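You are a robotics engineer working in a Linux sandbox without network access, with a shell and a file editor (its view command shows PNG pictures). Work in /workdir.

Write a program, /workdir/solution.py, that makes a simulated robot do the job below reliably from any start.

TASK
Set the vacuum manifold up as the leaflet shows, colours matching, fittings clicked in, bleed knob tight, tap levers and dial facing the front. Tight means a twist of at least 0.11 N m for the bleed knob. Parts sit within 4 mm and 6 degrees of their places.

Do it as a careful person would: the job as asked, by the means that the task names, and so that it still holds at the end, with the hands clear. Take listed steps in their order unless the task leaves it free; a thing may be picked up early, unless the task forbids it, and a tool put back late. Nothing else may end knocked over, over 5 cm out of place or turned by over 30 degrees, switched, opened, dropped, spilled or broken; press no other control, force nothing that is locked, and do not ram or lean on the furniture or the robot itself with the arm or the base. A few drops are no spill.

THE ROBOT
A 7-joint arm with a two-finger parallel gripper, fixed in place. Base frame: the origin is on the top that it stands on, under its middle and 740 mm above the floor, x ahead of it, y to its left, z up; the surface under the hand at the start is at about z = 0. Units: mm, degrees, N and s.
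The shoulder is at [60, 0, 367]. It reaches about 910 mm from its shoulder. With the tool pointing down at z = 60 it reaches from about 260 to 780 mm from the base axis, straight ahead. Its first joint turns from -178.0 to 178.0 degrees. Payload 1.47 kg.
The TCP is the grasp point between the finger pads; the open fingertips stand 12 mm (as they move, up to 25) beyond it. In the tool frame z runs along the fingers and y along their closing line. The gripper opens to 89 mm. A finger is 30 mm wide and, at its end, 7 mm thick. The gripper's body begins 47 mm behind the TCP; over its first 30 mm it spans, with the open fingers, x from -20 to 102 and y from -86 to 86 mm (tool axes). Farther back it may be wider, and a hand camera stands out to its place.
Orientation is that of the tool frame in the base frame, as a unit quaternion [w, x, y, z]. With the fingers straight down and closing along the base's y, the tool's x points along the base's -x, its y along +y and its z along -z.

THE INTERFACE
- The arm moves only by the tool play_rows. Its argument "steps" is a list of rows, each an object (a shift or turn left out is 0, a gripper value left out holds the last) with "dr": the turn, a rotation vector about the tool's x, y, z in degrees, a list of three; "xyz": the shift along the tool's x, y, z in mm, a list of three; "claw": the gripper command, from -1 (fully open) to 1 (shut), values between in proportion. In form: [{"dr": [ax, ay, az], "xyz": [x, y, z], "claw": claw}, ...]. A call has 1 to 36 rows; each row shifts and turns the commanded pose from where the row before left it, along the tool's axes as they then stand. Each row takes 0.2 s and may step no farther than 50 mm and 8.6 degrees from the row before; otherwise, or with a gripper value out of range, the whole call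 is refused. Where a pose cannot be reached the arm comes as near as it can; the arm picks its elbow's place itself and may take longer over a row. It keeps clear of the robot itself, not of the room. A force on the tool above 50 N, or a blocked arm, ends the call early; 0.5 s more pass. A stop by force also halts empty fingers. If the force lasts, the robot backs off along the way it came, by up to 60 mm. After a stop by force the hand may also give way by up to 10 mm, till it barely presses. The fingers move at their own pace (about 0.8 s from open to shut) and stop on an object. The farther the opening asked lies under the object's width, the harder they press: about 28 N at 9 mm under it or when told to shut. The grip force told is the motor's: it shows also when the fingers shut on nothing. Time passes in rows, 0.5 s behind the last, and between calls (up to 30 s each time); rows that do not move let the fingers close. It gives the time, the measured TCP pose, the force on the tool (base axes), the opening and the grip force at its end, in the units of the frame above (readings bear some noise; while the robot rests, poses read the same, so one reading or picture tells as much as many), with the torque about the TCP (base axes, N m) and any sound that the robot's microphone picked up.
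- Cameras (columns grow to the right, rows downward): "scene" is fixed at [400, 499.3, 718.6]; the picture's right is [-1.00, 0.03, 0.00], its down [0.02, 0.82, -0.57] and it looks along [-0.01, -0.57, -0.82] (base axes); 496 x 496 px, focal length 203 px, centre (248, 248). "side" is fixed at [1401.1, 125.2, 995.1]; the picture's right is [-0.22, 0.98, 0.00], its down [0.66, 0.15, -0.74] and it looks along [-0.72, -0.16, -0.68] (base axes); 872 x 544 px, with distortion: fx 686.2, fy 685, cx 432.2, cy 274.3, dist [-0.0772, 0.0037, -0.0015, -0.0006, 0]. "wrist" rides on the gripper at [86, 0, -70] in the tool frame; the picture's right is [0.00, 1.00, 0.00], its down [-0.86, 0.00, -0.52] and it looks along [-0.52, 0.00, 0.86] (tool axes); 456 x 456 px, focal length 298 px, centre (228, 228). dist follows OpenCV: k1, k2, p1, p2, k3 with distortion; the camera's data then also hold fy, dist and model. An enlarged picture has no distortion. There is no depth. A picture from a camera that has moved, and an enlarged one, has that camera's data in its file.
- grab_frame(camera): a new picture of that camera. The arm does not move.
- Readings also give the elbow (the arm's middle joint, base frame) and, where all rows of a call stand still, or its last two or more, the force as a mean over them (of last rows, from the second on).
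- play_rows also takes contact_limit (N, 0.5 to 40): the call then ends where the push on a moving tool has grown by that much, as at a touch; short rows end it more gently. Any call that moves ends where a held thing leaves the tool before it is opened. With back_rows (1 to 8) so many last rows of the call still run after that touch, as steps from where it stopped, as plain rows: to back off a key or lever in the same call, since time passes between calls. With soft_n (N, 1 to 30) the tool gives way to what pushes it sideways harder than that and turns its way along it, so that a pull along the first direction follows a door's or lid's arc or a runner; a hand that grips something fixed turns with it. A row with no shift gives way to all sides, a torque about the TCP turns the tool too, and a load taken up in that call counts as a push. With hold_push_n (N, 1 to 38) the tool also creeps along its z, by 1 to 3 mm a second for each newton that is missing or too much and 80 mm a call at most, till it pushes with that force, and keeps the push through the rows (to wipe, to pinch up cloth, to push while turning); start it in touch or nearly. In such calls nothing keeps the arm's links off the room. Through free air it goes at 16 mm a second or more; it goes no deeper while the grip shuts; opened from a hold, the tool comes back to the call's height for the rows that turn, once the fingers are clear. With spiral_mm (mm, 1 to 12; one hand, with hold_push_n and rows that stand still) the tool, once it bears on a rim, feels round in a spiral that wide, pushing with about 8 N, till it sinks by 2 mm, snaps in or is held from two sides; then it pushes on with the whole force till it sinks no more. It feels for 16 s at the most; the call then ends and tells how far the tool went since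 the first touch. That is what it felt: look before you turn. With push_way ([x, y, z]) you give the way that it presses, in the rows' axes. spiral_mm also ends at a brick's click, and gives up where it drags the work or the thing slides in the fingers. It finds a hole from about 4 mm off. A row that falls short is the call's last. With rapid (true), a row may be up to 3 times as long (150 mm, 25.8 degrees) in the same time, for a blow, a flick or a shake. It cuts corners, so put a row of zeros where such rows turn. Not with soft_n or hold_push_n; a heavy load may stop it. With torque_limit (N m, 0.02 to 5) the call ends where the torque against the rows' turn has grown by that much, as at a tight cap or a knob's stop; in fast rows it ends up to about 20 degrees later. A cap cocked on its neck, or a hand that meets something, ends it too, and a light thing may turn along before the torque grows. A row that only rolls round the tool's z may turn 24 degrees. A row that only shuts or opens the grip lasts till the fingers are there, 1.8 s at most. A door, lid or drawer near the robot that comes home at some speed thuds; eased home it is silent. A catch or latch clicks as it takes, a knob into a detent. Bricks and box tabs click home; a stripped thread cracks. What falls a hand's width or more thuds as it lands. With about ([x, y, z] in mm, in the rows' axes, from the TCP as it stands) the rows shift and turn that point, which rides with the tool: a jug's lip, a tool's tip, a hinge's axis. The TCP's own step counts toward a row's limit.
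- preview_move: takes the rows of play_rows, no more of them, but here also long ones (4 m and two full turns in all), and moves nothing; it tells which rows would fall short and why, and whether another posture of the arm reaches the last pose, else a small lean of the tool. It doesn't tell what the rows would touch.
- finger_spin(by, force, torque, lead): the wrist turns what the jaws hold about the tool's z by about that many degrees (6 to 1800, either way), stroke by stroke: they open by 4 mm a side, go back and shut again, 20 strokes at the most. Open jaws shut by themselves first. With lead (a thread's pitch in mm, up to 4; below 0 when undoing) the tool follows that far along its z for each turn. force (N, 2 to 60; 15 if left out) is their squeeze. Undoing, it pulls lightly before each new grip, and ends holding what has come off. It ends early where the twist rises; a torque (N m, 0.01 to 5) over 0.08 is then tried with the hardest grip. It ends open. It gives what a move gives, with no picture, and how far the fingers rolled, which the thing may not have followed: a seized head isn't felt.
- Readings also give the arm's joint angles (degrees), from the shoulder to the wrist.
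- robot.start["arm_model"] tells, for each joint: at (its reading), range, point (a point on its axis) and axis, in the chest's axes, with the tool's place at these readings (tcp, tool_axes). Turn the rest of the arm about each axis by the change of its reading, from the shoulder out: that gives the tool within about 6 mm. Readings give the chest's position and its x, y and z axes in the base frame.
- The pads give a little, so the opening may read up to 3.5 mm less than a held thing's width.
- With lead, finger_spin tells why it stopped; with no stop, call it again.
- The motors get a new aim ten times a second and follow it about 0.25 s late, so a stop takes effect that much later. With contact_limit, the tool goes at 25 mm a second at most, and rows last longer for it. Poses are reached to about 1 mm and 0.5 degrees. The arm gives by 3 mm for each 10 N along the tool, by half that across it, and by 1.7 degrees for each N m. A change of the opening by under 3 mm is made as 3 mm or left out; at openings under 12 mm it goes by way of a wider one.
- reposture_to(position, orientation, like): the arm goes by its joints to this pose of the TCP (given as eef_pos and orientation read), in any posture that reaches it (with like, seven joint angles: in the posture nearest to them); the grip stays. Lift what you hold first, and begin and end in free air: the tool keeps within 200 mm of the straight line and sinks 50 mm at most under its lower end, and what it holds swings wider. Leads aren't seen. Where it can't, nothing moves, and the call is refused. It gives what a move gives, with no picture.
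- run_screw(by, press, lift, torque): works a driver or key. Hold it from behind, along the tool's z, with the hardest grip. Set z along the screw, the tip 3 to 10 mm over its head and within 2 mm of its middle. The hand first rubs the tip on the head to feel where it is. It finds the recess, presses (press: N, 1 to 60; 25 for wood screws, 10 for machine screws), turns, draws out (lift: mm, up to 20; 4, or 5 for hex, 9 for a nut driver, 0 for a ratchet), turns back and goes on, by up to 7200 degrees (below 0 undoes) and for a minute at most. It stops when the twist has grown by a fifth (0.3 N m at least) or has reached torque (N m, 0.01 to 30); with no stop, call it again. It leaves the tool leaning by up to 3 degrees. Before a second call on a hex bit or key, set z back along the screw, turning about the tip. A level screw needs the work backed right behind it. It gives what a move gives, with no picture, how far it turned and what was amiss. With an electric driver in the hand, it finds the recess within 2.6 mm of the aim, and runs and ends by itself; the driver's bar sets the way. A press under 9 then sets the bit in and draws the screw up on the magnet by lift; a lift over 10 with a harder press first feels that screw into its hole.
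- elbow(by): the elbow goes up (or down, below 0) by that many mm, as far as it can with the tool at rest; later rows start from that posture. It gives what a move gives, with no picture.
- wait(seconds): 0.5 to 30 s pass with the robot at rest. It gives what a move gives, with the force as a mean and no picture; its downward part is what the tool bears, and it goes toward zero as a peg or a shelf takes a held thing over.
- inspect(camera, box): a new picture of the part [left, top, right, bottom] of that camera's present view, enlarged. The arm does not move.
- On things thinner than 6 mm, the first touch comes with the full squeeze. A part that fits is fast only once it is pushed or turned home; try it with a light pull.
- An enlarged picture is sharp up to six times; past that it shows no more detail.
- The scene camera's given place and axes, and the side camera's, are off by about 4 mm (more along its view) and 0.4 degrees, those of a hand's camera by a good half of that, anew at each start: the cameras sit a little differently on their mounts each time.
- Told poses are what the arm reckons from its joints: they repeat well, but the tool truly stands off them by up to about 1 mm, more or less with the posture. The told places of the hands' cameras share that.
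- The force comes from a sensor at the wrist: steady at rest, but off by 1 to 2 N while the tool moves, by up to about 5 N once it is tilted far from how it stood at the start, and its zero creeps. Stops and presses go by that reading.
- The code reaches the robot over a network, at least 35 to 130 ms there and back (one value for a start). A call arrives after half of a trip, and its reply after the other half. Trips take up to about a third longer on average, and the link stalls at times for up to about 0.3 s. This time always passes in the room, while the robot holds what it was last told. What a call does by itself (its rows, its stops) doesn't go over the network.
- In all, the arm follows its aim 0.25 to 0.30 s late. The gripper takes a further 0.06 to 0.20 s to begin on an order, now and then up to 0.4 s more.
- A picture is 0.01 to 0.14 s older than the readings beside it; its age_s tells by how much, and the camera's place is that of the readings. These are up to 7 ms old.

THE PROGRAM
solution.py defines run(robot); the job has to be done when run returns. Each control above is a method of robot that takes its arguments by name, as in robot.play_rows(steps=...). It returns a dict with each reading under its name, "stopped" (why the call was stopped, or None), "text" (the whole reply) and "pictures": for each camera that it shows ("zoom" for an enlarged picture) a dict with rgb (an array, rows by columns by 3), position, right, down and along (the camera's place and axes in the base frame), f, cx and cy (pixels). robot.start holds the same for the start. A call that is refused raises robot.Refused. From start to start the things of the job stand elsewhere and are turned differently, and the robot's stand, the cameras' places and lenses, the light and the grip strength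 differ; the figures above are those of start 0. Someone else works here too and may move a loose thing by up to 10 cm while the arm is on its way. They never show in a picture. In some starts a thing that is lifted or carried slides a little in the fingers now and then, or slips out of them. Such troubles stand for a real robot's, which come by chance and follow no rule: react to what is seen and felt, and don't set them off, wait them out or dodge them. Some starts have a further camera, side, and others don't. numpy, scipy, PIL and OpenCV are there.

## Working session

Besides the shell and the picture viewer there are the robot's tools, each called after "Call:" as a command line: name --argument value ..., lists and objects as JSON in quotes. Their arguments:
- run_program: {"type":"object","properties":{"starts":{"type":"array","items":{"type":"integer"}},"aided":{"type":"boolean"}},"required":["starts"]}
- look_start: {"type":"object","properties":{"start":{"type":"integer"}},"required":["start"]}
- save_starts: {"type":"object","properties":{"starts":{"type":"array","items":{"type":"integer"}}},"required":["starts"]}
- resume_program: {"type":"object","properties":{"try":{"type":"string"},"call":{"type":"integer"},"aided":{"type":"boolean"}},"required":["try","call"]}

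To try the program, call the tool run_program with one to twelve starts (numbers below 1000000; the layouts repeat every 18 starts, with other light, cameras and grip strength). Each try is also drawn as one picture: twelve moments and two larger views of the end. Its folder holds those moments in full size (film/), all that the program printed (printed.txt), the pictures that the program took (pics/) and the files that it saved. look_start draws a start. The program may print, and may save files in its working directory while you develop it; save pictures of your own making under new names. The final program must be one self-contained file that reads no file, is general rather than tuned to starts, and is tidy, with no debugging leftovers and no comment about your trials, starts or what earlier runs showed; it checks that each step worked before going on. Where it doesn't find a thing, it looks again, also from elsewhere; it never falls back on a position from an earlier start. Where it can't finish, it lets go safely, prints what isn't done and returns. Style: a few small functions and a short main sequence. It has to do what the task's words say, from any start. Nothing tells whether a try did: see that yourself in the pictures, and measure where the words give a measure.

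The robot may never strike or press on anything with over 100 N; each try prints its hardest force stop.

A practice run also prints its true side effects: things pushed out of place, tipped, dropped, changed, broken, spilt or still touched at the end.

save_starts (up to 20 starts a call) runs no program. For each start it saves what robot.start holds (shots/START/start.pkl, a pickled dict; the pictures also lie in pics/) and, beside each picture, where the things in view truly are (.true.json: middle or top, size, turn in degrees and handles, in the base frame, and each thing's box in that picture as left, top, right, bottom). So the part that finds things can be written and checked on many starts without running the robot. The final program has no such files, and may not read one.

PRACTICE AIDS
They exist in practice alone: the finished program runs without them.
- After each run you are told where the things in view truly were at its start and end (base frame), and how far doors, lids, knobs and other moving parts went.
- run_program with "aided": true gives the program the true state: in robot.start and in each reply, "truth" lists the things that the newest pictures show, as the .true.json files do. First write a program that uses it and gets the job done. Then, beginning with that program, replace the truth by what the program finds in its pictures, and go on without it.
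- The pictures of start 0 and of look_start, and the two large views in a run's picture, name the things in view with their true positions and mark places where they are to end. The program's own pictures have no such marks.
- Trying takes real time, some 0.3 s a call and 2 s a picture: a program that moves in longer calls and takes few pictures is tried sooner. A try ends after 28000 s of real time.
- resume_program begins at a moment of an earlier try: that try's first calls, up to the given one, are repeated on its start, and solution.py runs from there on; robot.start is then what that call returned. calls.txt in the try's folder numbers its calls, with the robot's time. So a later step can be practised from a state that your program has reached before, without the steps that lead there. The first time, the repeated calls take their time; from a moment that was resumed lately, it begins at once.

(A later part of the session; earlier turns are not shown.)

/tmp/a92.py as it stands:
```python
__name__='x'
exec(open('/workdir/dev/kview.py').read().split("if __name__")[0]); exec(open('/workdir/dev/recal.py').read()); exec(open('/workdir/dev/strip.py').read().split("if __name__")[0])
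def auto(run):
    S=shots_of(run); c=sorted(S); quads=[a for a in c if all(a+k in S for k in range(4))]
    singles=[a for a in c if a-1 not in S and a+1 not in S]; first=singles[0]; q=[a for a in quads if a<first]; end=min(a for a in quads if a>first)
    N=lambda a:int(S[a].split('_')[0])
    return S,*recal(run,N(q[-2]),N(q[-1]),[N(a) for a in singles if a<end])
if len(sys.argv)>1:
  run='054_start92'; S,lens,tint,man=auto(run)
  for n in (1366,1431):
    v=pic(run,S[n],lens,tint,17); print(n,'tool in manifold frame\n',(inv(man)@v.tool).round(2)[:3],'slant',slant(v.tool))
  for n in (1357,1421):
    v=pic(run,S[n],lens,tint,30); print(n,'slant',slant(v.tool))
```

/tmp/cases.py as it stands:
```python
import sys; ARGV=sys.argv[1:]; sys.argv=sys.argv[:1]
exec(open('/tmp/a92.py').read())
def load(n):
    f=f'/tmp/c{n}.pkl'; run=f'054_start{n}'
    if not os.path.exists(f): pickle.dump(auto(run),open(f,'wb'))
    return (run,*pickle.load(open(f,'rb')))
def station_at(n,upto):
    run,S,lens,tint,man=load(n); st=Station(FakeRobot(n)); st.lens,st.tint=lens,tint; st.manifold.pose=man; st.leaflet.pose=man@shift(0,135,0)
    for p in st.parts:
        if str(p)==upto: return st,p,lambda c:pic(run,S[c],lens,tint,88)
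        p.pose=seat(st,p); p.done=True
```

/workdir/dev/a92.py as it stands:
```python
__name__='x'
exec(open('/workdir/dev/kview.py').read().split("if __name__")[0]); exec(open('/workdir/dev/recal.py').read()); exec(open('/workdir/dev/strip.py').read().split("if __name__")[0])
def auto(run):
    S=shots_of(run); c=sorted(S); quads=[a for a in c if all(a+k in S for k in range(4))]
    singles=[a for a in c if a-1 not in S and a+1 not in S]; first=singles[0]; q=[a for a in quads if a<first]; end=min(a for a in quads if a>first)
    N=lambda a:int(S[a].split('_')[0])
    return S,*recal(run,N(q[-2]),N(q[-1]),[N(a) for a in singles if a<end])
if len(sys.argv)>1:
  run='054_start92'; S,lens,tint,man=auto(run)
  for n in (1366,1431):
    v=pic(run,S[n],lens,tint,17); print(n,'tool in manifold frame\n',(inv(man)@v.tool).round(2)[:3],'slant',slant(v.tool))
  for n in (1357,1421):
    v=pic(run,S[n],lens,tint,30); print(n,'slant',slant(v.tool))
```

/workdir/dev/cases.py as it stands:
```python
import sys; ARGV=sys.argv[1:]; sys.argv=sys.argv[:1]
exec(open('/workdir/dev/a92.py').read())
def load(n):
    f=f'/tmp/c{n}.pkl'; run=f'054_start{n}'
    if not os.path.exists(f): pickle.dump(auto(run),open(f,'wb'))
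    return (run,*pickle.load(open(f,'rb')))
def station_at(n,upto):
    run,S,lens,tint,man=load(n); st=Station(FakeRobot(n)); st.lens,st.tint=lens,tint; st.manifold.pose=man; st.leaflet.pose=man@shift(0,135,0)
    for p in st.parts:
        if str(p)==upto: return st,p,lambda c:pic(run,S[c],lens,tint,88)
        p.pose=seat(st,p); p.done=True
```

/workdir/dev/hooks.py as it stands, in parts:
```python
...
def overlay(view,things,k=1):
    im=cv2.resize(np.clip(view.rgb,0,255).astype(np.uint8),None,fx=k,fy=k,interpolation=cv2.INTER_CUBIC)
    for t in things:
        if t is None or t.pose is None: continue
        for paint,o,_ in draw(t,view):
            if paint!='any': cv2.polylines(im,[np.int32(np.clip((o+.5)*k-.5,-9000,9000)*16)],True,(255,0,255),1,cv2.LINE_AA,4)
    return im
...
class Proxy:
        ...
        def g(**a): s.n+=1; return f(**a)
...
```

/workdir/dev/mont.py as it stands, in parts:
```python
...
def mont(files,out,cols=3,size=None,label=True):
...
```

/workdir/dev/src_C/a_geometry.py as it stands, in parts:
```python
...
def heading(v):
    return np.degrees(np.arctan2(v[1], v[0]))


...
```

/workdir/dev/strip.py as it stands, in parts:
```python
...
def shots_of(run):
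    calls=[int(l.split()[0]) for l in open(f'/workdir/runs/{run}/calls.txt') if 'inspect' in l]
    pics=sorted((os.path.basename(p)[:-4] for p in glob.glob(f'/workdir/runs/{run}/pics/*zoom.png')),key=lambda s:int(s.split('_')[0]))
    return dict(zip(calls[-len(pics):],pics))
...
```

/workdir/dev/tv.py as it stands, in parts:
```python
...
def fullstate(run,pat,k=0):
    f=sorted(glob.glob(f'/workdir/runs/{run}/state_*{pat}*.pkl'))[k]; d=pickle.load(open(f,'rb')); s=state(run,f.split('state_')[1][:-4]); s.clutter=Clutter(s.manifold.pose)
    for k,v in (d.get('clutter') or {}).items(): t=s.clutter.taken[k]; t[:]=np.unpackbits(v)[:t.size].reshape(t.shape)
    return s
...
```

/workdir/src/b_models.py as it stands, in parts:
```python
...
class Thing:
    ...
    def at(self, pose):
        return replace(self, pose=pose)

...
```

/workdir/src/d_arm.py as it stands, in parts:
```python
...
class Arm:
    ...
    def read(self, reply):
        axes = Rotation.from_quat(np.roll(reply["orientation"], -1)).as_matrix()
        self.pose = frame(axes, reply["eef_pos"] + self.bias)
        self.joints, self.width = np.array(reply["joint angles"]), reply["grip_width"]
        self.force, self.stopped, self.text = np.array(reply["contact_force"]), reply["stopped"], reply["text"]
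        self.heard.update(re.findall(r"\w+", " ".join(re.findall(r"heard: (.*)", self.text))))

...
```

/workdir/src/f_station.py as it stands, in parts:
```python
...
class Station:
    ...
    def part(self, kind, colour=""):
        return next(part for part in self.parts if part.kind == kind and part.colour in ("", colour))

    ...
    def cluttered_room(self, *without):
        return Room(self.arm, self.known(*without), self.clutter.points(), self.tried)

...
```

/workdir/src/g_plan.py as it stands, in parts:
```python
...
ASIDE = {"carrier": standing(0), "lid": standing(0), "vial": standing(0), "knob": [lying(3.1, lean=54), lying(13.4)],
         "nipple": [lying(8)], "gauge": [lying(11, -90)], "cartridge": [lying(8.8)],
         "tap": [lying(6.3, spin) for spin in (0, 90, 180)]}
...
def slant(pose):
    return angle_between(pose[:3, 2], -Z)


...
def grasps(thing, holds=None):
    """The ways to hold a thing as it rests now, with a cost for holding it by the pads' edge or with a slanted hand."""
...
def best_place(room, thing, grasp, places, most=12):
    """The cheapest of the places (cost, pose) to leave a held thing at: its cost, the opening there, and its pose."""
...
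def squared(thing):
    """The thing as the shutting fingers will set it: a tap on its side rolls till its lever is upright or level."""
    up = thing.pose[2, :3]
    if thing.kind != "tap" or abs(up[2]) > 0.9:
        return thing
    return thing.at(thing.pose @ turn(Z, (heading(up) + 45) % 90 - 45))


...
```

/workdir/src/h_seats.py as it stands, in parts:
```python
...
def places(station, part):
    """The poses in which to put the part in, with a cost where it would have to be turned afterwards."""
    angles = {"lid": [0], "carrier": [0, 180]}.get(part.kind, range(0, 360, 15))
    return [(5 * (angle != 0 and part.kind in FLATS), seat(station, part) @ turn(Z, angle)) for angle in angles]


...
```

```bash
cd /workdir; cp dev/final_C.py solution.py; grep -v '^$' runs/058_start102/printed.txt | grep -v '^      \.' | grep -v "setback at" | cut -c1-150 | head -92
```

```text
missing []
    seen [0.3 4.5 4.  8.1 0.1 0. ] lik 0.28 2
    stray knob 0.88 [ 62.3 -59.3  43. ] lean 106
Setback: the knob does not stand in its hole.
  host manifold [0.5 0.6 0.1] lik 0.74 2
knob #82 DETOUR slants 0 16 w 14 28  lik 0.89 at [ 64. -48.  39.]
    hover lik 0.75 shown 1.00
    held 0.32 
  host manifold [-1.3  0.7  0.2] lik 0.76 2
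knob #127 direct slants 38 52 w 27.6 41.6  lik 0.90 at [  87. -280.   13.]
    hover lik 0.89 shown 1.00
    held 0.67 
    down [ 0.7 -1.   6.7] F [-2.6 -0.6 -3. ] w 27.2 row 5: touch
    probe went 1.9 dF 5.8
    seen [-1.1 -0.3  6.2 -3.3 -0.7  0. ] lik 0.83 2
    tight after 48  F [-0.3  0.4  0.4] w 41.5 fingers rolled: 1.0 | strokes: 2 | stopped: the twist at the wrist rose to the torque asked for
    seen [-0.9  1.2 -0.3  1.4  0.4  0. ] lik 0.75 2
  host manifold [ 0.7 -0.2 -0. ] lik 0.72 2
nipple #299 direct slants 38 52 w 9 23  lik 0.86 at [ -59. -264.    8.]
    hover lik 0.84 shown 1.00
    held 0.53 SLID [-0.2  1.3  0.8] 0.73
  MISSING ON PURPOSE
    down [ 9.   3.4 10.4] F [-2.6  1.2  0. ] w 9.2 row 4: touch
    probe went 6.0 dF 0.5
  hemmed False
    seen [ 1.   3.3  4.6  6.5 -0.7  0. ] lik 0.34 2
    stray nipple 0.86 [-57.4 -61.1  33.1] lean 1
Setback: the nipple does not stand in its hole.
  host manifold [-1.6  1.4  0. ] lik 0.73 2
nipple #369 direct slants 0 1 w 9 23  lik 0.82 at [-56. -63.  56.]
    hover lik 0.67 shown 1.00
    held 0.49 SLID [-2.4  2.1 -0.5] 0.76
    held 0.82 
    down [-0.1  1.7  9. ] F [0.1 0.3 0.3] w 9.5 row 6: touch
    down [-1.1 -0.2  8.8] F [0.1 0.5 0.5] w 9.5 row 5: touch
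    down [-1.3 -1.8 -1.7] F [ 0.1 -0.2  1. ] w 9.5 row 6: touch
    probe went 1.2 dF 7.6
    seen [-0.3 -0.3  0.3 -0.6  0.6 -0. ] lik 0.80 2
    pushed to -0.2 lean [ 0. -0.  0.] SNAP
    seen [-0.4 -0.7 -1.1 -1.1  0.2 -0. ] lik 0.78 2
  host manifold [-0.8  0.6  0.5] lik 0.56 2
gauge #452 direct slants 30 60 w 40 54  lik 0.81 at [ 225. -288.   11.]
    hover lik 0.74 shown 1.00
    held 0.47 
  MISSING ON PURPOSE
    down [-9.7 -0.3 10.3] F [-2.8  1.   0.2] w 40.1 row 4: touch
    probe went 6.7 dF 0.0
  hemmed False
    seen [ -2.9   2.1   2.9   1.3  -2.8 144.3] lik 0.40 2
Setback: the gauge is not seen in its hole.
  host manifold [ 0.7 -0.1 -0.4] lik 0.54 2
    seen [ -3.6   1.9   2.1   3.2   0.4 134.1] lik 0.43 2
Setback: the gauge is nowhere to be seen.
  host manifold [ 0.2 -1.9 -0.1] lik 0.53 2
    seen [ -4.1   3.2   3.2   3.5   0.3 136.6] lik 0.44 2
Setback: the gauge is nowhere to be seen.
  host manifold [-0.4 -0.2 -0. ] lik 0.54 2
    seen [ -3.8   1.1   3.7   2.5   3.  136.3] lik 0.39 2
    stray gauge 0.61 [ 41.4 -52.2  -5.9] lean 16
Setback: the fingers cannot get at the gauge.
  host manifold [1.9 0.7 0. ] lik 0.53 2
    seen [ -7.4   1.7   2.2   7.7   4.4 122.4] lik 0.41 2
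Setback: the gauge is nowhere to be seen.
  host manifold [-1.7 -0.7 -0. ] lik 0.54 2
    seen [ -4.6   3.2   2.9  -0.6   4.1 -60.7] lik 0.38 2
Setback: the gauge is nowhere to be seen.
  host manifold [0.1 0.  0. ] lik 0.55 2
    seen [ -3.1   1.6   3.3   0.5   1.7 137.6] lik 0.39 2
    stray gauge 0.62 [ 40.5 -52.5  -7.7] lean 17
Setback: the fingers cannot get at the gauge.
  host manifold [ 1.5  0.6 -0. ] lik 0.54 2
    seen [ -5.7   2.8   2.8   6.9   1.4 125.7] lik 0.40 2
    stray gauge 0.67 [ 33.3 -41.8  23.9] lean 27
Setback: the fingers cannot get at the gauge.
  host manifold [-0.2  0.1  0. ] lik 0.54 2
    stray gauge 0.75 [ 15.9 -38.1  25.7] lean 7
Setback: the fingers cannot get at the gauge.
  host manifold [ 0.4 -0.1  0. ] lik 0.53 2
Setback: the fingers cannot get at the gauge.
  host manifold [-1.8 -0.7 -0. ] lik 0.54 2
Setback: the fingers cannot get at the gauge.
  host manifold [0.1 0.1 0. ] lik 0.55 2
Setback: the fingers cannot get at the gauge.
FAILED gauge
  host lid [ 0.7 -1.  -0.2] lik 0.96 2
red tap #1610 direct slants 0 0 w 22 36  lik 0.86 at [242.  28.  27.]
    hover lik 0.78 shown 1.00
    held 0.76 
  MISSING ON PURPOSE
    down [ 0.  -4.7  8.4] F [-1.3  1.5  0.7] w 22.4 row 4: touch
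    seen [ 0.   0.8  1.6 -0.9 -2.5 26.1] lik 0.16 2
Setback: the red tap is not seen in its hole.
```

```bash
cd /workdir; ls runs/058_start102 | grep -E "state|k1[5-9]|k0[45]" | tr '\n' ' '; cat > /tmp/t10.py <<'E'
exec(open('/workdir/dev/cases.py').read())
R='058_start102'; st=fullstate(R,'red_tap'); k=st.part('tap','red'); k.handled=True
ims=[]
for f in sorted(glob.glob(f'/workdir/runs/{R}/k*hover_red_tap.pkl'))[1:]:
    d,vs,t=K(f); print(f[-30:],t.pose.round(2)[2],squared(t).pose.round(2)[2],t.pose[:3,3].round(),heading(t.pose[:3,2])); ims.append(overlay(vs[0],[t]))
S=shots_of(R); c=[c for c in S if c>413+1775][:6]; print(c)
vs=[pic(R,S[n],st.lens,st.tint) for n in c[-4:]]
ims+=[overlay(v,[]) for v in vs[:3]]
mont([cv2.resize(i,(400,400)) for i in ims],'/tmp/m.png',3,None)
k.pose=t.pose
room=st.cluttered_room(k); goals=places(st,k)
for rest in ASIDE['tap']:
    on=sorted(((round(float(cost + best_place(room, k, g, goals)[0]),1), g.width, round(slant(rest@g.tool))) for cost,g in grasps(k.at(rest)) if cost<4-3.8*rest[2,2]))
    print(rest[2].round(2),on[:6])
E
rm -f /tmp/m.png; OMP_NUM_THREADS=1 python3 -u /tmp/t10.py
```

```text
k0413_seen_nipple.pkl k0436_seen_nipple.pkl k0443_host_manifold.pkl k0457_hover_gauge.pkl k0468_held_gauge.pkl k0491_seen_gauge.pkl k0501_host_manifold.pkl k0512_seen_gauge.pkl k1511_host_manifold.pkl k1545_host_manifold.pkl k1565_host_manifold.pkl k1582_host_manifold.pkl k1599_host_lid.pkl k1617_hover_red_tap.pkl k1626_held_red_tap.pkl k1641_seen_red_tap.pkl k1655_host_lid.pkl k1666_seen_red_tap.pkl k1692_hover_red_tap.pkl k1706_held_red_tap.pkl k1721_host_lid.pkl k1737_hover_red_tap.pkl k1753_host_lid.pkl k1767_hover_red_tap.pkl k1783_host_lid.pkl k1800_host_lid.pkl k1817_host_lid.pkl k1834_host_lid.pkl k1851_host_lid.pkl k1868_host_lid.pkl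 k1885_host_lid.pkl state_0043_knob.pkl state_0148_knob_over.pkl state_0283_nipple.pkl state_0316_nipple_over.pkl state_0385_nipple_over.pkl state_0436_gauge.pkl state_0468_gauge_over.pkl state_1592_red_tap.pkl state_1626_red_tap_over.pkl art102/k1692_hover_red_tap.pkl [-0.98 -0.18  0.    6.3 ] [-1.  -0.   0.   6.3] [397. 124.   6.] -34.902703064331796
art102/k1737_hover_red_tap.pkl [-1.   -0.03  0.    4.64] [-1.   -0.    0.    4.64] [ 378. -314.    5.] -0.3629081452656876
art102/k1767_hover_red_tap.pkl [-1.   -0.1  -0.    4.55] [-1.   -0.   -0.    4.55] [ 378. -314.    5.] 0.11850976711866447
[2193, 2196, 2199, 2204, 2210, 2213]
[1.  0.  0.  6.3] [(4.1, 22, 60), (4.8, 22, 52), (6.8, 22, 60), (14.0, 22, 45), (inf, 12.6, 0), (inf, 12.6, 0)]
[ 0.  -1.   0.   6.3] [(6.0, 14.6, 38), (6.1, 14.6, 38), (6.3, 14.6, 30), (6.3, 14.6, 30), (10.7, 14.6, 30), (10.7, 14.6, 30)]
[-1.  -0.   0.   6.3] [(4.6, 22, 60), (5.1, 22, 52), (6.7, 22, 60), (9.0, 22, 45), (inf, 12.6, 0), (inf, 12.6, 0)]
```

View /tmp/m.png

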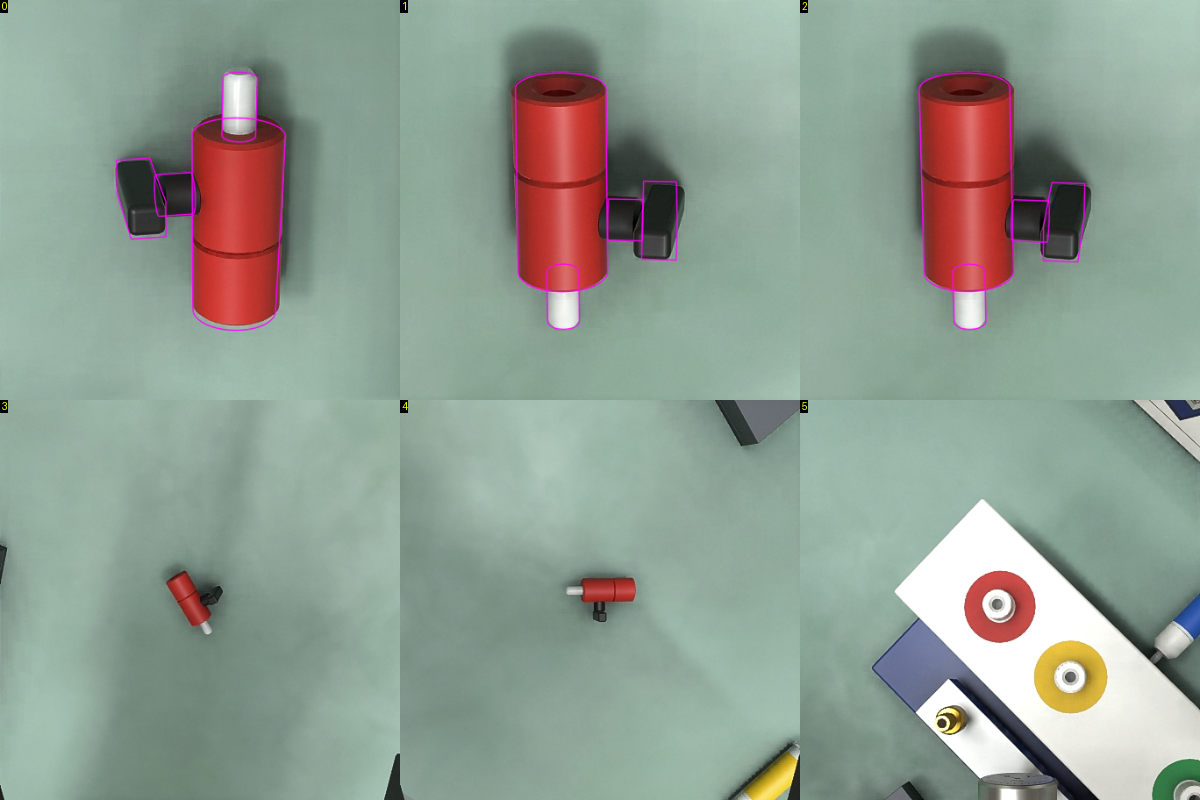

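```bash
cd /workdir; wc -l src/*; cat src/f_station.py
```

```text
   87 src/a_geometry.py
  197 src/b_models.py
  440 src/c_vision.py
  155 src/d_arm.py
  128 src/e_room.py
  249 src/f_station.py
  206 src/g_plan.py
  112 src/h_seats.py
  367 src/i_steps.py
 1941 total

# ---------------------------------------------------------------- the station as seen

FRAME = 456
SURE = 0.5


class Station:
    """The arm, its camera, what is known of the things, and the part that the hand holds."""

    def __init__(self, robot):
        self.arm = Arm(robot)
        self.lens, self.tint = CAMERA.copy(), None
        self.focal = robot.start["pictures"]["wrist"]["f"]
        self.manifold, self.leaflet = Thing("manifold"), Thing("leaflet")
        self.parts = [Thing("carrier"), *(Thing("vial", c) for c in COLOURS), Thing("lid"), Thing("knob"),
                      Thing("nipple"), Thing("gauge"), *(Thing(k, c) for k in ("tap", "cartridge") for c in COLOURS)]
        stand, plate = Thing("stand", pose=np.eye(4)), Thing("plate", pose=np.eye(4))
        self.things = [stand, self.manifold, self.leaflet, *self.parts, plate]
        self.held = self.grasp = self.taken_from = self.clutter = None
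        self.tried, self.dice = [], np.random.default_rng(0)

    def part(self, kind, colour=""):
        return next(part for part in self.parts if part.kind == kind and part.colour in ("", colour))

    def known(self, *without):
        return [thing for thing in self.things if thing.pose is not None and thing not in (*without, self.held)]

    def room(self, *without):
        return Room(self.arm, self.known(*without))

    def cluttered_room(self, *without):
        return Room(self.arm, self.known(*without), self.clutter.points(), self.tried)

    def check_hold(self):
        """Makes sure that the held part is still between the fingers, and notes where that is."""
        if abs(self.arm.width - self.grasp.width + 1) > 3.5:
            part, self.held = self.held, None
            part.pose = shift((self.arm.pose[:3, 3] - part.middle()) * (1, 1, 0)) @ part.set_on(0).pose
            raise Setback(f"the fingers are {self.arm.width} mm apart and do not hold the {part}")
        self.held.pose = self.arm.pose @ inv(self.grasp.tool)

    def load(self, sways=(0,)):
        """The held part's points in the tool frame, with these turns on the pads."""
        points = apply(inv(self.grasp.tool), CLOUDS[self.held.kind][::5]) if self.held else np.zeros((1, 3))
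        return np.concatenate([apply(about((0, 0, 13), turn(Y, angle)), points) for angle in sways])

    def travel(self, goal, above=0):
        """Takes the hand to a pose, or to so much above it, over everything and then straight down.

        The way is checked anew after each rise, since the arm picks its own posture on the way up.
        """
        room, near, goal = self.room(), self.arm.posture(goal), raised(goal, above)
        for _ in range(10):
            rise, over = room.route(goal, self.arm.width, self.load((0, 12, -12)), near)
            if not rise:
                break
            self.arm.move(raised(self.arm.pose, rise))
        self.arm.sweep(over)
        if self.arm.pose[2, 3] > goal[2, 3] + 3:
            self.arm.move(goal)

    def photograph(self, *boxes):
        """One view from an enlarged picture of a box, or from those of the four quarters of the frame."""
        self.arm.call("wait", seconds=0.5)
        shots = [self.arm.robot.inspect(camera="wrist", box=[int(b) for b in box])["pictures"]["zoom"] for box in boxes]
        if self.tint is None:
            self.tint = bench_tint(shots[0]["rgb"])
        tint = np.array((-0.12, -0.15)) if self.tint is None else self.tint
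        tiles = [levelled(shot["rgb"], tint) for shot in shots]
        rgb = tiles[0] if len(tiles) == 1 else np.vstack([np.hstack(tiles[:2]), np.hstack(tiles[2:])])
        shot = shots[0]
        tool = frame(np.transpose([shot["right"], shot["down"], shot["along"]]), shot["position"]) @ inv(CAMERA)
        self.arm.align(tool)
        return View(rgb, shot["f"], (shot["cx"], shot["cy"]), tool, self.lens, self.arm.width, tint)

    def wide_view(self):
        half = FRAME // 2
        return self.photograph(*[(x, y, x + half, y + half) for y in (0, half) for x in (0, half)])

    def close_view(self, points, margin=10):
        """A view enlarged so that it just shows these points and so many mm around them."""
        local = apply(inv(self.arm.pose @ self.lens), np.reshape(points, (-1, 3)))
        pixels = np.clip(FRAME / 2 + self.focal * local[:, :2] / np.maximum(local[:, 2:], 20), 0, FRAME)
        size = int(np.clip(np.ptp(pixels, axis=0).max() + 2 * margin * self.focal / local[:, 2].mean(), 76, FRAME))
        corner = np.clip((pixels.min(0) + pixels.max(0) - size) / 2, 0, FRAME - size).astype(int)
        return self.photograph((*corner, *(corner + size)))

    def aim_camera(self, point, distance, slant=0, toward=0, yaws=range(0, 360, 30)):
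        """Points the camera at a point, from above or slanted toward a heading, by the shortest move."""
        room, options = self.room(), []
        for yaw in yaws:
            camera = (shift(point) @ turn(turn(Z, toward)[:3, 1], slant) @ turn(Z, yaw) @ turn(X, 180)
                      @ shift(0, 0, -distance) @ turn(X, -8))
            pose = camera @ inv(self.lens)
            joints = room.posture(pose)
            if joints is not None and room.passes(joints, self.arm.width, self.load()):
                options.append((np.abs(joints - self.arm.joints) @ (1, 1, 1, 1, 1, 1, 0.4) + abs(joints[4]), pose))
        for _, pose in sorted(options, key=lambda option: option[0]):
            with suppress(Setback):
                self.travel(pose)
                return True
        return False

    def find_manifold(self):
        self.arm.open_to(FULLY_OPEN)
        start = heading(self.arm.pose[:3, 3] - self.arm.shoulder)
        for offset, radius in itertools.product((0, 45, -45, 90, -90), (480, 600)):
            spot = self.arm.shoulder * (1, 1, 0) + radius * turn(Z, start + offset)[:3, 0]
            if self.aim_camera(spot, 600, yaws=[start + offset - 90]):
                for score, found in sightings(self.manifold, [self.wide_view()], []):
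                    if score > SURE:
                        self.manifold.pose = found.pose
                        self.leaflet.pose = found.pose @ shift(0, 135, 0)
                        return
        raise Setback("the manifold is nowhere to be seen")

    def calibrate(self):
        """Fits the camera's place on the hand to the fingers, and its aim to the manifold seen from several sides."""
        view = self.wide_view()
        view.hidden[:] = 0
        fit(Thing("fingers", pose=view.tool), [view], (0.01,) * 6, reaches=(6, 4, 2, 1, 0.6, 0.6),
            lens=self.lens, lens_leeway=(2, 2, 4, 0.01, 0.01, 0.3))
        bar = apply(self.manifold.pose, (0, BAR_Y, BAR_TOP))
        front = heading(-self.manifold.pose[:3, 1])
        out = heading(bar - self.arm.shoulder) - 90
        views = []
        for yaw, distance, slant in ((0, 420, 0), (-130, 230, 10), (-60, 330, 15), (50, 230, 10), (130, 330, 15)):
            if self.aim_camera(bar, distance, slant, front, [out + yaw]):
                views.append(self.close_view(apply(self.manifold.pose, [(-130, -86, 0), (130, -86, 0)]), 25))
        lens = self.lens.copy()
        found = fit(fit_lengthwise(self.manifold, views), views, reaches=(8, 5, 3, 2, 1.5, 1, 1), lens=lens,
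                    lens_leeway=(0.02, 0.02, 0.05, 0.1, 0.1, 0.03))
        if len(views) < 3 or likeness_in(found, views) < SURE:
            raise Setback("the manifold is not where it seemed to be")
        self.manifold.pose, self.lens = found.pose, lens

    def belongs(self, thing):
        """Whether a thing lies at this station; the bench goes on to others with parts of their own."""
        x, y, _ = apply(inv(self.manifold.pose), thing.middle())
        unmistakable = thing.kind in LARGE or (thing.handled and thing.kind != "knob")
        return (-460 if unmistakable else -340) < x < 580 and -420 < y < 340

    def identify(self, parts, views):
        """Looks for these parts in the pictures, giving each patch to the likeliest; returns those found."""
        placed = []
        for group in ([p for p in parts if p.kind in (*LARGE, "cartridge")], parts):
            others = [thing for thing in self.known() if thing not in parts or thing in placed]
            rivals = [thing for thing in others if thing in self.parts and thing.kind not in LARGE]
            for score, found, part in ranked((*sighting, part) for part in group if part not in placed
                                             for sighting in sightings(part, views, others, self.belongs)):
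                if score > SURE and part not in placed and not any(overlap(found, other) for other in placed + rivals):
                    part.pose = found.pose
                    placed.append(part)
                    note_score(part, score)
        return placed

    def survey(self):
        """Looks the station over from above."""
        spots = ((-250, -40), (-30, -170), (190, -170), (370, -40), (200, 60), (-20, 60))
        return [self.wide_view() for x, y in spots if self.aim_camera(apply(self.manifold.pose, (x, y, 0)), 430)]

    def look_over(self, point, radius, headings=(0, 180, 270, 90, 315, 225, 45, 135), slant=17):
        """Two slanted views of a spot, from sides where nothing stands in the way."""
        room, views, used = self.room(), [], []
        for toward in np.add(headings, heading(self.manifold.pose[:3, 0])):
            sight = point + np.outer(np.arange(80, 200, 5), turn(turn(Z, toward)[:3, 1], slant)[:3, 2])
            if (len(views) < 2 and all(abs(wrap(toward - other)) > 80 for other in used)
                    and room.distance(sight, 12) >= 12 and self.aim_camera(point, 160 + radius, slant, toward)):
                views.append(self.close_view(point, radius))
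                used.append(toward)
        if not views and self.aim_camera(point, 200 + radius):
            views.append(self.close_view(point, radius))
        return views

    def find_stray(self, part, views, rival=0):
        """Looks for a small part that has come to rest in some odd way, if that beats a rival likeness.

        It is then measured from two more sides; all the views of it are returned.
        """
        small = [other for other in self.known(part) if other in self.parts and other.kind not in LARGE]
        in_sight = [other for other in small if not (other.kind == "vial" and other.done)]
        for score, found in stray_sightings(part, views, in_sight) if len(views) == 2 and part.kind not in LARGE else ():
            if score > max(0.6, rival + 0.08) and self.belongs(found) and not any(overlap(found, o) for o in small):
                part.pose = found.pose
                views = views + self.look_over(part.middle(), 60, (135, 45, 225, 315, 180, 0, 270, 90), 35)
                part.pose = right_way_round(free_fit(found, views), views)
                note_stray(self, part, score, part)
                return views
        return []

    def examine(self, part):
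        """Finds just how a loose part lies, near where it is thought to be; returns the views of it, if it is there.

        A hole in a rack looks somewhat like the knob, so a poor likeness of that counts only after fruitless searches.
        """
        for _ in range(3 if part.pose is not None else 0):
            before = part.middle()
            views = self.look_over(before, 160 if part.kind in LARGE else 105)
            score = likeness_in(part, views) if self.identify([part], views) else 0
            if score < (0.7 if part.handled else SURE) and (more := self.find_stray(part, views, score)):
                return more
            if score <= max(SURE, (0.68 - 0.05 * part.searches) * (part.kind == "knob")):
                break
            if np.linalg.norm(part.middle() - before) < 25:
                part.pose = right_way_round(part, views)
                self.clutter.update(views, self.known())
                return views
        return []

    def search(self, part):
        """Looks for a part all over the station, from where it was last to the manifold's top; returns its views.

        The viewpoints differ each time, since a vial does not show its label from straight above.
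        """
        spots = list(apply(self.manifold.pose, [(*self.dice.uniform(-70, 70, 2) + (x, y), 0)
                                                for x in range(-280, 500, 180) for y in (-200, 50)]))
        if part.pose is not None:
            last = part.middle()
            spots.sort(key=lambda spot: np.linalg.norm(spot - last))
            spots.insert(0, last + 60 * turn(Z, self.dice.uniform(0, 360))[:3, 0])
        for spot in spots:
            part.pose = None
            if self.aim_camera(spot, 420 if part.kind in LARGE else 340) and self.identify([part], [self.wide_view()]):
                if views := self.examine(part):
                    return views
        for spot in apply(self.manifold.pose, [(-60, BAR_Y, 40), (60, BAR_Y, 40), (-60, 0, 130), (60, 0, 130)]):
            part.pose = None
            if part.handled and (views := self.find_stray(part, self.look_over(spot, 100, slant=25))):
                return views
        part.searches += 1
        raise Setback(f"the {part} is nowhere to be seen")

    def take_stock(self):
        """Finds the manifold, the leaflet, the parts and whatever else is in the way."""
        self.find_manifold()
        self.calibrate()
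        views = self.survey()
        self.leaflet.pose = fit(self.leaflet, views, (40, 30, 0.05, 0.02, 0.02, 5),
                                reaches=(70, 50, 30, 20, 10, 5, 2)).pose
        self.identify(self.parts, views)
        self.clutter = Clutter(self.manifold.pose)
        self.clutter.update(views, self.known())
        note_stock(self, views)
        for part in self.parts:
            if part.pose is None:
                with suppress(Setback):
                    self.search(part)
        return True
```

```bash
cd /workdir; cat src/i_steps.py
```

```text
# ---------------------------------------------------------------- taking and leaving

def hover(station, part, grasp):
    station.arm.open_to(grasp.wide)
    pose = grasp.settled(part) @ grasp.tool
    station.travel(pose, max(50, 95 - hand_floor(pose, grasp.wide)))


def grip(station, part, grasp):
    """Goes down onto a part from just above it and shuts the fingers on it."""
    arm, pose, part.handled = station.arm, part.pose @ grasp.tool, True
    arm.move(raised(pose, 12), 10, contact_limit=8)
    arm.move(pose, 3, contact_limit=8)
    arm.open_to(0)
    if abs(arm.width - grasp.width + 1) > 3.5:
        arm.open_to(grasp.wide)
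        raise Setback(f"the fingers did not shut on the {part} as they should")
    grasp.tool = grasp.first = grasp.tool @ twist(untwist(inv(pose) @ arm.pose) * (1, 0, 1, 0, 1, 0))
    station.held, station.grasp, station.taken_from = part, grasp, part.pose


def pick(station, part, grasp, views):
    """Takes a loose part and lifts it till it is free to go."""
    arm = station.arm
    hover(station, part, grasp)
    view = station.close_view(part.cloud())
    found = resting_fit(part, views + [view], (3, 1.5, 0.8))
    note_hover(station, found, view)
    if likeness_in(found, [view]) < 0.4 and view.shows(found.cloud()).mean() > 0.5:
        raise Setback(f"the {part} has moved")
    part.pose, grasp.swivel = grasp.settled(squared(found)), None
    grip(station, part, grasp)
    arm.move(raised(arm.pose, 15), 5)
    way = (station.cluttered_room().way_out(arm.width, station.load()) - arm.pose)[:3, 3]
    if way.any():
        arm.move(shift(way) @ arm.pose, 5, contact_limit=8)
        station.taken_from = shift(way) @ station.taken_from


def has_slid(station):
    """Sees how the part sits in the fingers now, and tells whether that has changed much."""
    station.check_hold()
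    grasp, view = station.grasp, station.close_view(station.held.cloud())
    before = station.held.at(view.tool @ inv(grasp.tool))
    found = fit_in_hand(before, view)
    note_grasp(station, view, before, found)
    grasp.tool = inv(found.pose) @ view.tool
    return np.abs(untwist(inv(before.pose) @ found.pose)).max() > 2


def bring_over(station, place, height):
    """Brings the held part well above a place, and tells whether it is still held as it was."""
    station.travel(place @ station.grasp.tool, max(height + 30, 110 - place[2, 3]))
    return not has_slid(station)


def release(station):
    arm = station.arm
    arm.open_to(station.grasp.leave)
    station.held = None
    arm.move(raised(arm.pose, 20), 5)
    arm.move(raised(arm.pose, 40))


def put_down(station, place):
    """Puts the held part down on the bench."""
    arm, grasp, pose = station.arm, station.grasp, station.arm.pose
    if np.linalg.norm((pose - place @ grasp.tool)[:2, 3]) > 3 or pose[2, 3] > (place @ grasp.tool)[2, 3] + 20:
        bring_over(station, place, 20)
        fits = access(station.cluttered_room(), station.held.at(place), grasp, LEAVING)[1]
        pose = place @ (grasp.tool if fits else grasp.first)
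        station.travel(pose, 110)
        arm.move(raised(pose, 30), 15)
    arm.slide(raised(arm.pose, (place @ grasp.first - arm.pose)[2, 3] - 8), 3, contact_limit=4)
    station.check_hold()
    release(station)


def back_off(station):
    """After a setback: puts a part that is still held back where it came from, and lifts the hand clear."""
    arm = station.arm
    with suppress(*SETBACKS):
        if station.held:
            station.check_hold()
            station.grasp.leave = station.grasp.wide
            if arm.pose[2, 3] > (station.taken_from @ station.grasp.first)[2, 3] + 20:
                arm.slide(raised(arm.pose, 25), 4, contact_limit=10)
            put_down(station, station.taken_from)
    with suppress(*SETBACKS):
        if station.held:
            arm.slide(raised(arm.pose, -hand_floor(arm.pose, arm.width)), 4, contact_limit=4)
            station.held.pose = arm.pose @ inv(station.grasp.tool)
            release(station)
    with suppress(*SETBACKS):
        arm.move(raised(arm.pose, np.clip(110 - hand_floor(arm.pose, arm.width), 40, 110)), 10)
        arm.open_to(FULLY_OPEN)


# ---------------------------------------------------------------- putting in

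def carry(station, place):
    """Brings the held part over its hole. If it slides in the fingers, the hand may have to stand another way there."""
    part, grasp = station.held, station.grasp
    for _ in range(4):
        if bring_over(station, place, SEATS[part.kind][2]):
            return place
        _, leave, place = best_place(station.cluttered_room(), part, grasp, places(station, part))
        if place is None:
            break
        grasp.leave = leave
    raise Setback(f"the {part} has slid too far in the fingers")


def lower(station, place):
    """Lowers the held part till it touches something, and returns its height above the place."""
    arm = station.arm
    station.check_hold()
    height = station.held.pose[2, 3] - place[2, 3]
    if arm.slide(raised(arm.pose, -height - 7), 2 + max(height, 0) // 12, contact_limit=4):
        raise Setback(f"there is nothing under the {station.held}")
    station.check_hold()
    note(station, place, "down")
    return station.held.pose[2, 3] - place[2, 3]


def lift_out(station, place, height):
    """Lifts the held part till its foot is so high over its hole. Tells whether it came, rather than holding on."""
    arm = station.arm
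    rise = (place @ station.grasp.tool - arm.pose)[2, 3] + SEATS[station.held.kind][2] + height
    return rise <= 0 or arm.slide(raised(arm.pose, rise), 3, contact_limit=7)


def enters(station, place, aside):
    """Lowers the held part so much beside the place, and tells whether it has gone into its hole."""
    arm, kind = station.arm, station.held.kind
    if not lift_out(station, place, 5):
        lower(station, place)
        return True
    arm.move(shift(aside) @ raised(place @ station.grasp.tool, SEATS[kind][2] + 5), 5, contact_limit=7)
    left = lower(station, place)
    if kind == "cartridge":
        return arm.press(19, 3.3) > 2.2 and arm.pushed > 7
    if kind == "knob":
        return arm.hemmed_in() or arm.hemmed_in()
    enough = min(0.55 * SEATS[kind][2], 8)
    for snag in (2.5, enough, enough):
        if left < snag or arm.rub() < 1:
            break
        left = lower(station, place)
    return left < enough and (kind not in BAR_X or arm.clicked() or arm.hemmed_in())


def centre(station):
    """Slides the carrier to the middle of its play in the tank, by itself or by the vial that is held in it."""
    arm, part = station.arm, station.held
    goal = apply(station.manifold.pose, (PORT_X.get(part.colour, 0), 0, 0))
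    for _ in range(2):
        arm.slide(shift((goal - part.pose[:3, 3]) * (1, 1, 0)) @ arm.pose, 1, contact_limit=3)
        station.check_hold()
        note(station, shift(goal), "centred")


def insert(station, place):
    """Puts the held part into its hole, trying round about if it lands on the rim."""
    arm, part = station.arm, station.held
    place = carry(station, place)
    note_state(station, f"{part} over")
    arm.heard.clear()
    for number in range(11):
        if enters(station, place, 1.1 * number ** 0.5 * turn(Z, 137.5 * number)[:3, 0]) or arm.clicked():
            break
        if (number % 4 == 1 or part.kind == "cartridge") and lift_out(station, place, 10):
            place = carry(station, place)
    else:
        raise Setback(f"the {part} does not go in")
    if part.kind in ("carrier", "vial"):
        centre(station)
    release(station)
    facing = np.abs(untwist(inv(seat(station, part)) @ place)).max() < 1 and slant(place @ station.grasp.tool) < 12
    part.pose = place if part.kind in FLATS else seat(station, part)
    part.square = part.kind not in FLATS or (facing and station.grasp.width == FLATS[part.kind][1])
    part.done = part.kind in DROP_IN or arm.clicked()


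def plan(station, part, aside):
    """The grasp with which to move a part, where to, and whether that is its hole rather than a stop on the way."""
    room, goals = station.cluttered_room(part), places(station, part)
    cost, grasp, place = NO_WAY if aside else plan_transfer(room, part, grasps(part), goals)
    if cost > 5.5 + 5 * (part.kind in FLATS) and part.detours < 3:
        _, way_round, stop = plan_detour(room, station.manifold, part, goals, min(cost + 2, 22))
        if way_round:
            return way_round, stop, False
    return grasp, place, True


def make_room(station, part):
    """Moves the loose part that lies nearest to this one out of the way."""
    tree = cKDTree(part.cloud())
    near = [(-tree.query(other.cloud())[0].min() - 25 * other.detours, other) for other in station.known(part)
            if other in station.parts and not in_hole(station, other)]
    if not near or ranked(near)[0][0] < -70:
        raise Setback(f"the fingers cannot get at the {part}")
    other = ranked(near)[0][1]
    other.detours += 1
    bring(station, other, aside=True)


def bring(station, part, aside=False):
    """Takes a loose part to its hole, or else to where it can be gripped better."""
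    if not aside:
        sight_hole(station, part)
    views = station.examine(part) or look_at_seat(station, part) or station.search(part)
    part.done, part.square = False, part.kind not in FLATS
    if in_hole(station, part):
        return
    part.pose = squared(part).pose
    grasp, place, direct = plan(station, part, aside)
    if grasp is None:
        return None if aside else make_room(station, part)
    note_plan(station, part, grasp, place, direct)
    station.tried += [grasp.settled(part) @ grasp.tool, place @ grasp.tool]
    pick(station, part, grasp, views)
    if direct:
        insert(station, place)
    else:
        put_down(station, place)
        part.detours += 1
    del station.tried[-2:]


# ---------------------------------------------------------------- making fast

def from_above(station, part, tip, opening, yaws, turns=(0,)):
    """The tool's best pose on a part in its hole, pointing down with its tip at a spot, with room for some turns."""
    room, options = station.room(part), []
    for yaw in yaws:
        tool = shift(tip) @ turn(Z, yaw) @ turn(Y, 180) @ shift(0, 0, -fingertip(opening))
        poses = [part.pose @ turn(Z, angle) @ tool for angle in turns]
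        first = room.posture(poses[0])
        if first is not None and room.posture(poses[-1], first) is not None:
            gap = min(room.gap(pose, opening, 10) for pose in poses)
            if gap > 0.5:
                options.append((gap - abs(first[6] - station.arm.joints[6]) / 200, tool))
    if not options:
        raise Setback(f"the fingers cannot get at the {part}")
    return ranked(options)[0][1]


def turn_to_front(station, part):
    """Grips a fitting that stands in its hole by its flat faces, and turns it. Tells whether it went along."""
    arm, (tip, width), askew = station.arm, FLATS[part.kind], azimuth(station, part)
    back, seen = np.clip(-askew, -100, 100), apply(part.pose, tip)
    part.pose = seat(station, part) @ shift(0, 0, 1.5 * (not part.done)) @ turn(Z, askew)
    goal = part.pose @ turn(Z, back)
    tool = from_above(station, part, tip, width + 10, (0, 180), np.linspace(0, back, 13))
    grasp = Grasp(tool, width, width + 16, width + 10)
    part.pose = shift((seen - apply(part.pose, tip)) * (0.5, 0.5, 0)) @ part.pose
    hover(station, part, grasp)
    grip(station, part, grasp)
    station.held = None
    turned = all(arm.slide(goal @ tool, contact_limit=15, torque_limit=0.5) for _ in range(2))
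    note(station, goal, "turned")
    release(station)
    part.pose, part.square = goal, turned and back == -askew
    return turned


def push_home(station, part):
    """Presses a part into its hole with the shut fingertips, no harder than it takes to click, and sets it upright."""
    arm, points = station.arm, CLOUDS[part.kind]
    top = points[np.linalg.norm(points[:, :2], axis=1) < 10, 2].max()
    lean = part.pose[:3, 2] * (top, top, 0) * (part.kind == "cartridge")
    part.pose = seat(station, part) @ turn(Z, azimuth(station, part))
    pose = shift(lean) @ part.pose @ from_above(station, part, (0, 0, top), 0, range(0, 360, 30))
    arm.open_to(0)
    station.travel(pose, 60)
    arm.move(raised(pose, 14), 10, contact_limit=6)
    arm.heard.clear()
    if arm.slide(raised(pose, -6), 2, contact_limit=4) or arm.pose[2, 3] > pose[2, 3] + 9:
        part.pose = None
        raise Setback(f"the {part} does not stand in its hole")
    height = (arm.pose - pose)[2, 3]
    height -= arm.press(8 if part.kind in DROP_IN else 39, aside=-lean)
    part.done = arm.clicked() or height < 2
    note_pushed(station, height, lean)
    arm.move(raised(arm.pose, 50), 10)


def tighten(station, knob):
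    """Screws the knob in by short strokes, for which the hand has room beside the tank, till it twice resists.

    If it never does and can be lifted, it has missed its thread and is put in again.
    """
    arm, resisted = station.arm, 0
    knob.pose = seat(station, knob)
    grasp = Grasp(from_above(station, knob, (0, 0, 18), 42, (90, 270), (-20, 20)), 27.6, 42, 42)
    pose = knob.pose @ grasp.tool
    hover(station, knob, grasp)
    arm.move(raised(pose, 4), 6, contact_limit=8)
    for stroke in range(64):
        arm.move(raised(pose, max(4 - stroke / 9, 0)) @ turn(Z, -20), contact_limit=10)
        arm.call("finger_spin", by=40, force=15, torque=0.15, lead=1)
        resisted = resisted + 1 if "torque asked for" in arm.text else 0
        if resisted == 2:
            note(station, None, f"tight after {stroke}")
            knob.done = True
            arm.move(pose, contact_limit=10)
            arm.move(raised(pose, 70), 10)
            return
    knob.pose = raised(knob.pose, 6)
    grip(station, knob, grasp)
    if arm.slide(raised(arm.pose, 10), 2, contact_limit=6):
        insert(station, seat(station, knob))
    else:
        release(station)
    raise Setback("the knob is not tight yet")


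# ---------------------------------------------------------------- the job

def advance(station, part):
    """Does the next thing that the part needs. Tells whether it is finished, or fast and not to be forced."""
    if not in_hole(station, part):
        bring(station, part)
    elif part.kind == "vial":
        return True
    elif not look_at_seat(station, part):
        part.pose = None
        raise Setback(f"the {part} is not seen in its hole")
    elif not in_hole(station, part):
        raise Setback(f"the {part} does not stand in its hole")
    elif part.kind in FLATS and (not part.square or abs(azimuth(station, part)) > (7 if part.done else 5)):
        return not turn_to_front(station, part) and part.done
    elif not part.done or offset(station, part)[2] > 3.5:
        (tighten if part.kind == "knob" else push_home)(station, part)
    else:
        part.pose = seat(station, part) @ twist(offset(station, part) * (1, 1, 0, 0, 0, 1) * (part.kind in LARGE))
        return True
    return False


def persist(station, step, *arguments, tries=20):
    """Repeats a step till it tells that it is finished, backing off after each setback, unless one keeps recurring."""
    setbacks = []
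    for _ in range(tries):
        try:
            if step(station, *arguments):
                return True
        except SETBACKS as setback:
            print(f"Setback: {setback}.")
            back_off(station)
            setbacks.append(str(setback))
            if setbacks.count(str(setback)) > 6:
                break
    return False


def run(robot):
    station = Station(robot)
    to_do = list(station.parts)
    if persist(station, Station.take_stock, tries=3):
        while to_do and persist(station, advance, to_do[0]):
            to_do.pop(0)
    back_off(station)
    to_do += [f"turning the {part} to the front" for part in station.parts if part.done and not part.square]
    print("Not done: " + ", ".join(map(str, to_do)) if to_do else "The manifold is set up.")
```

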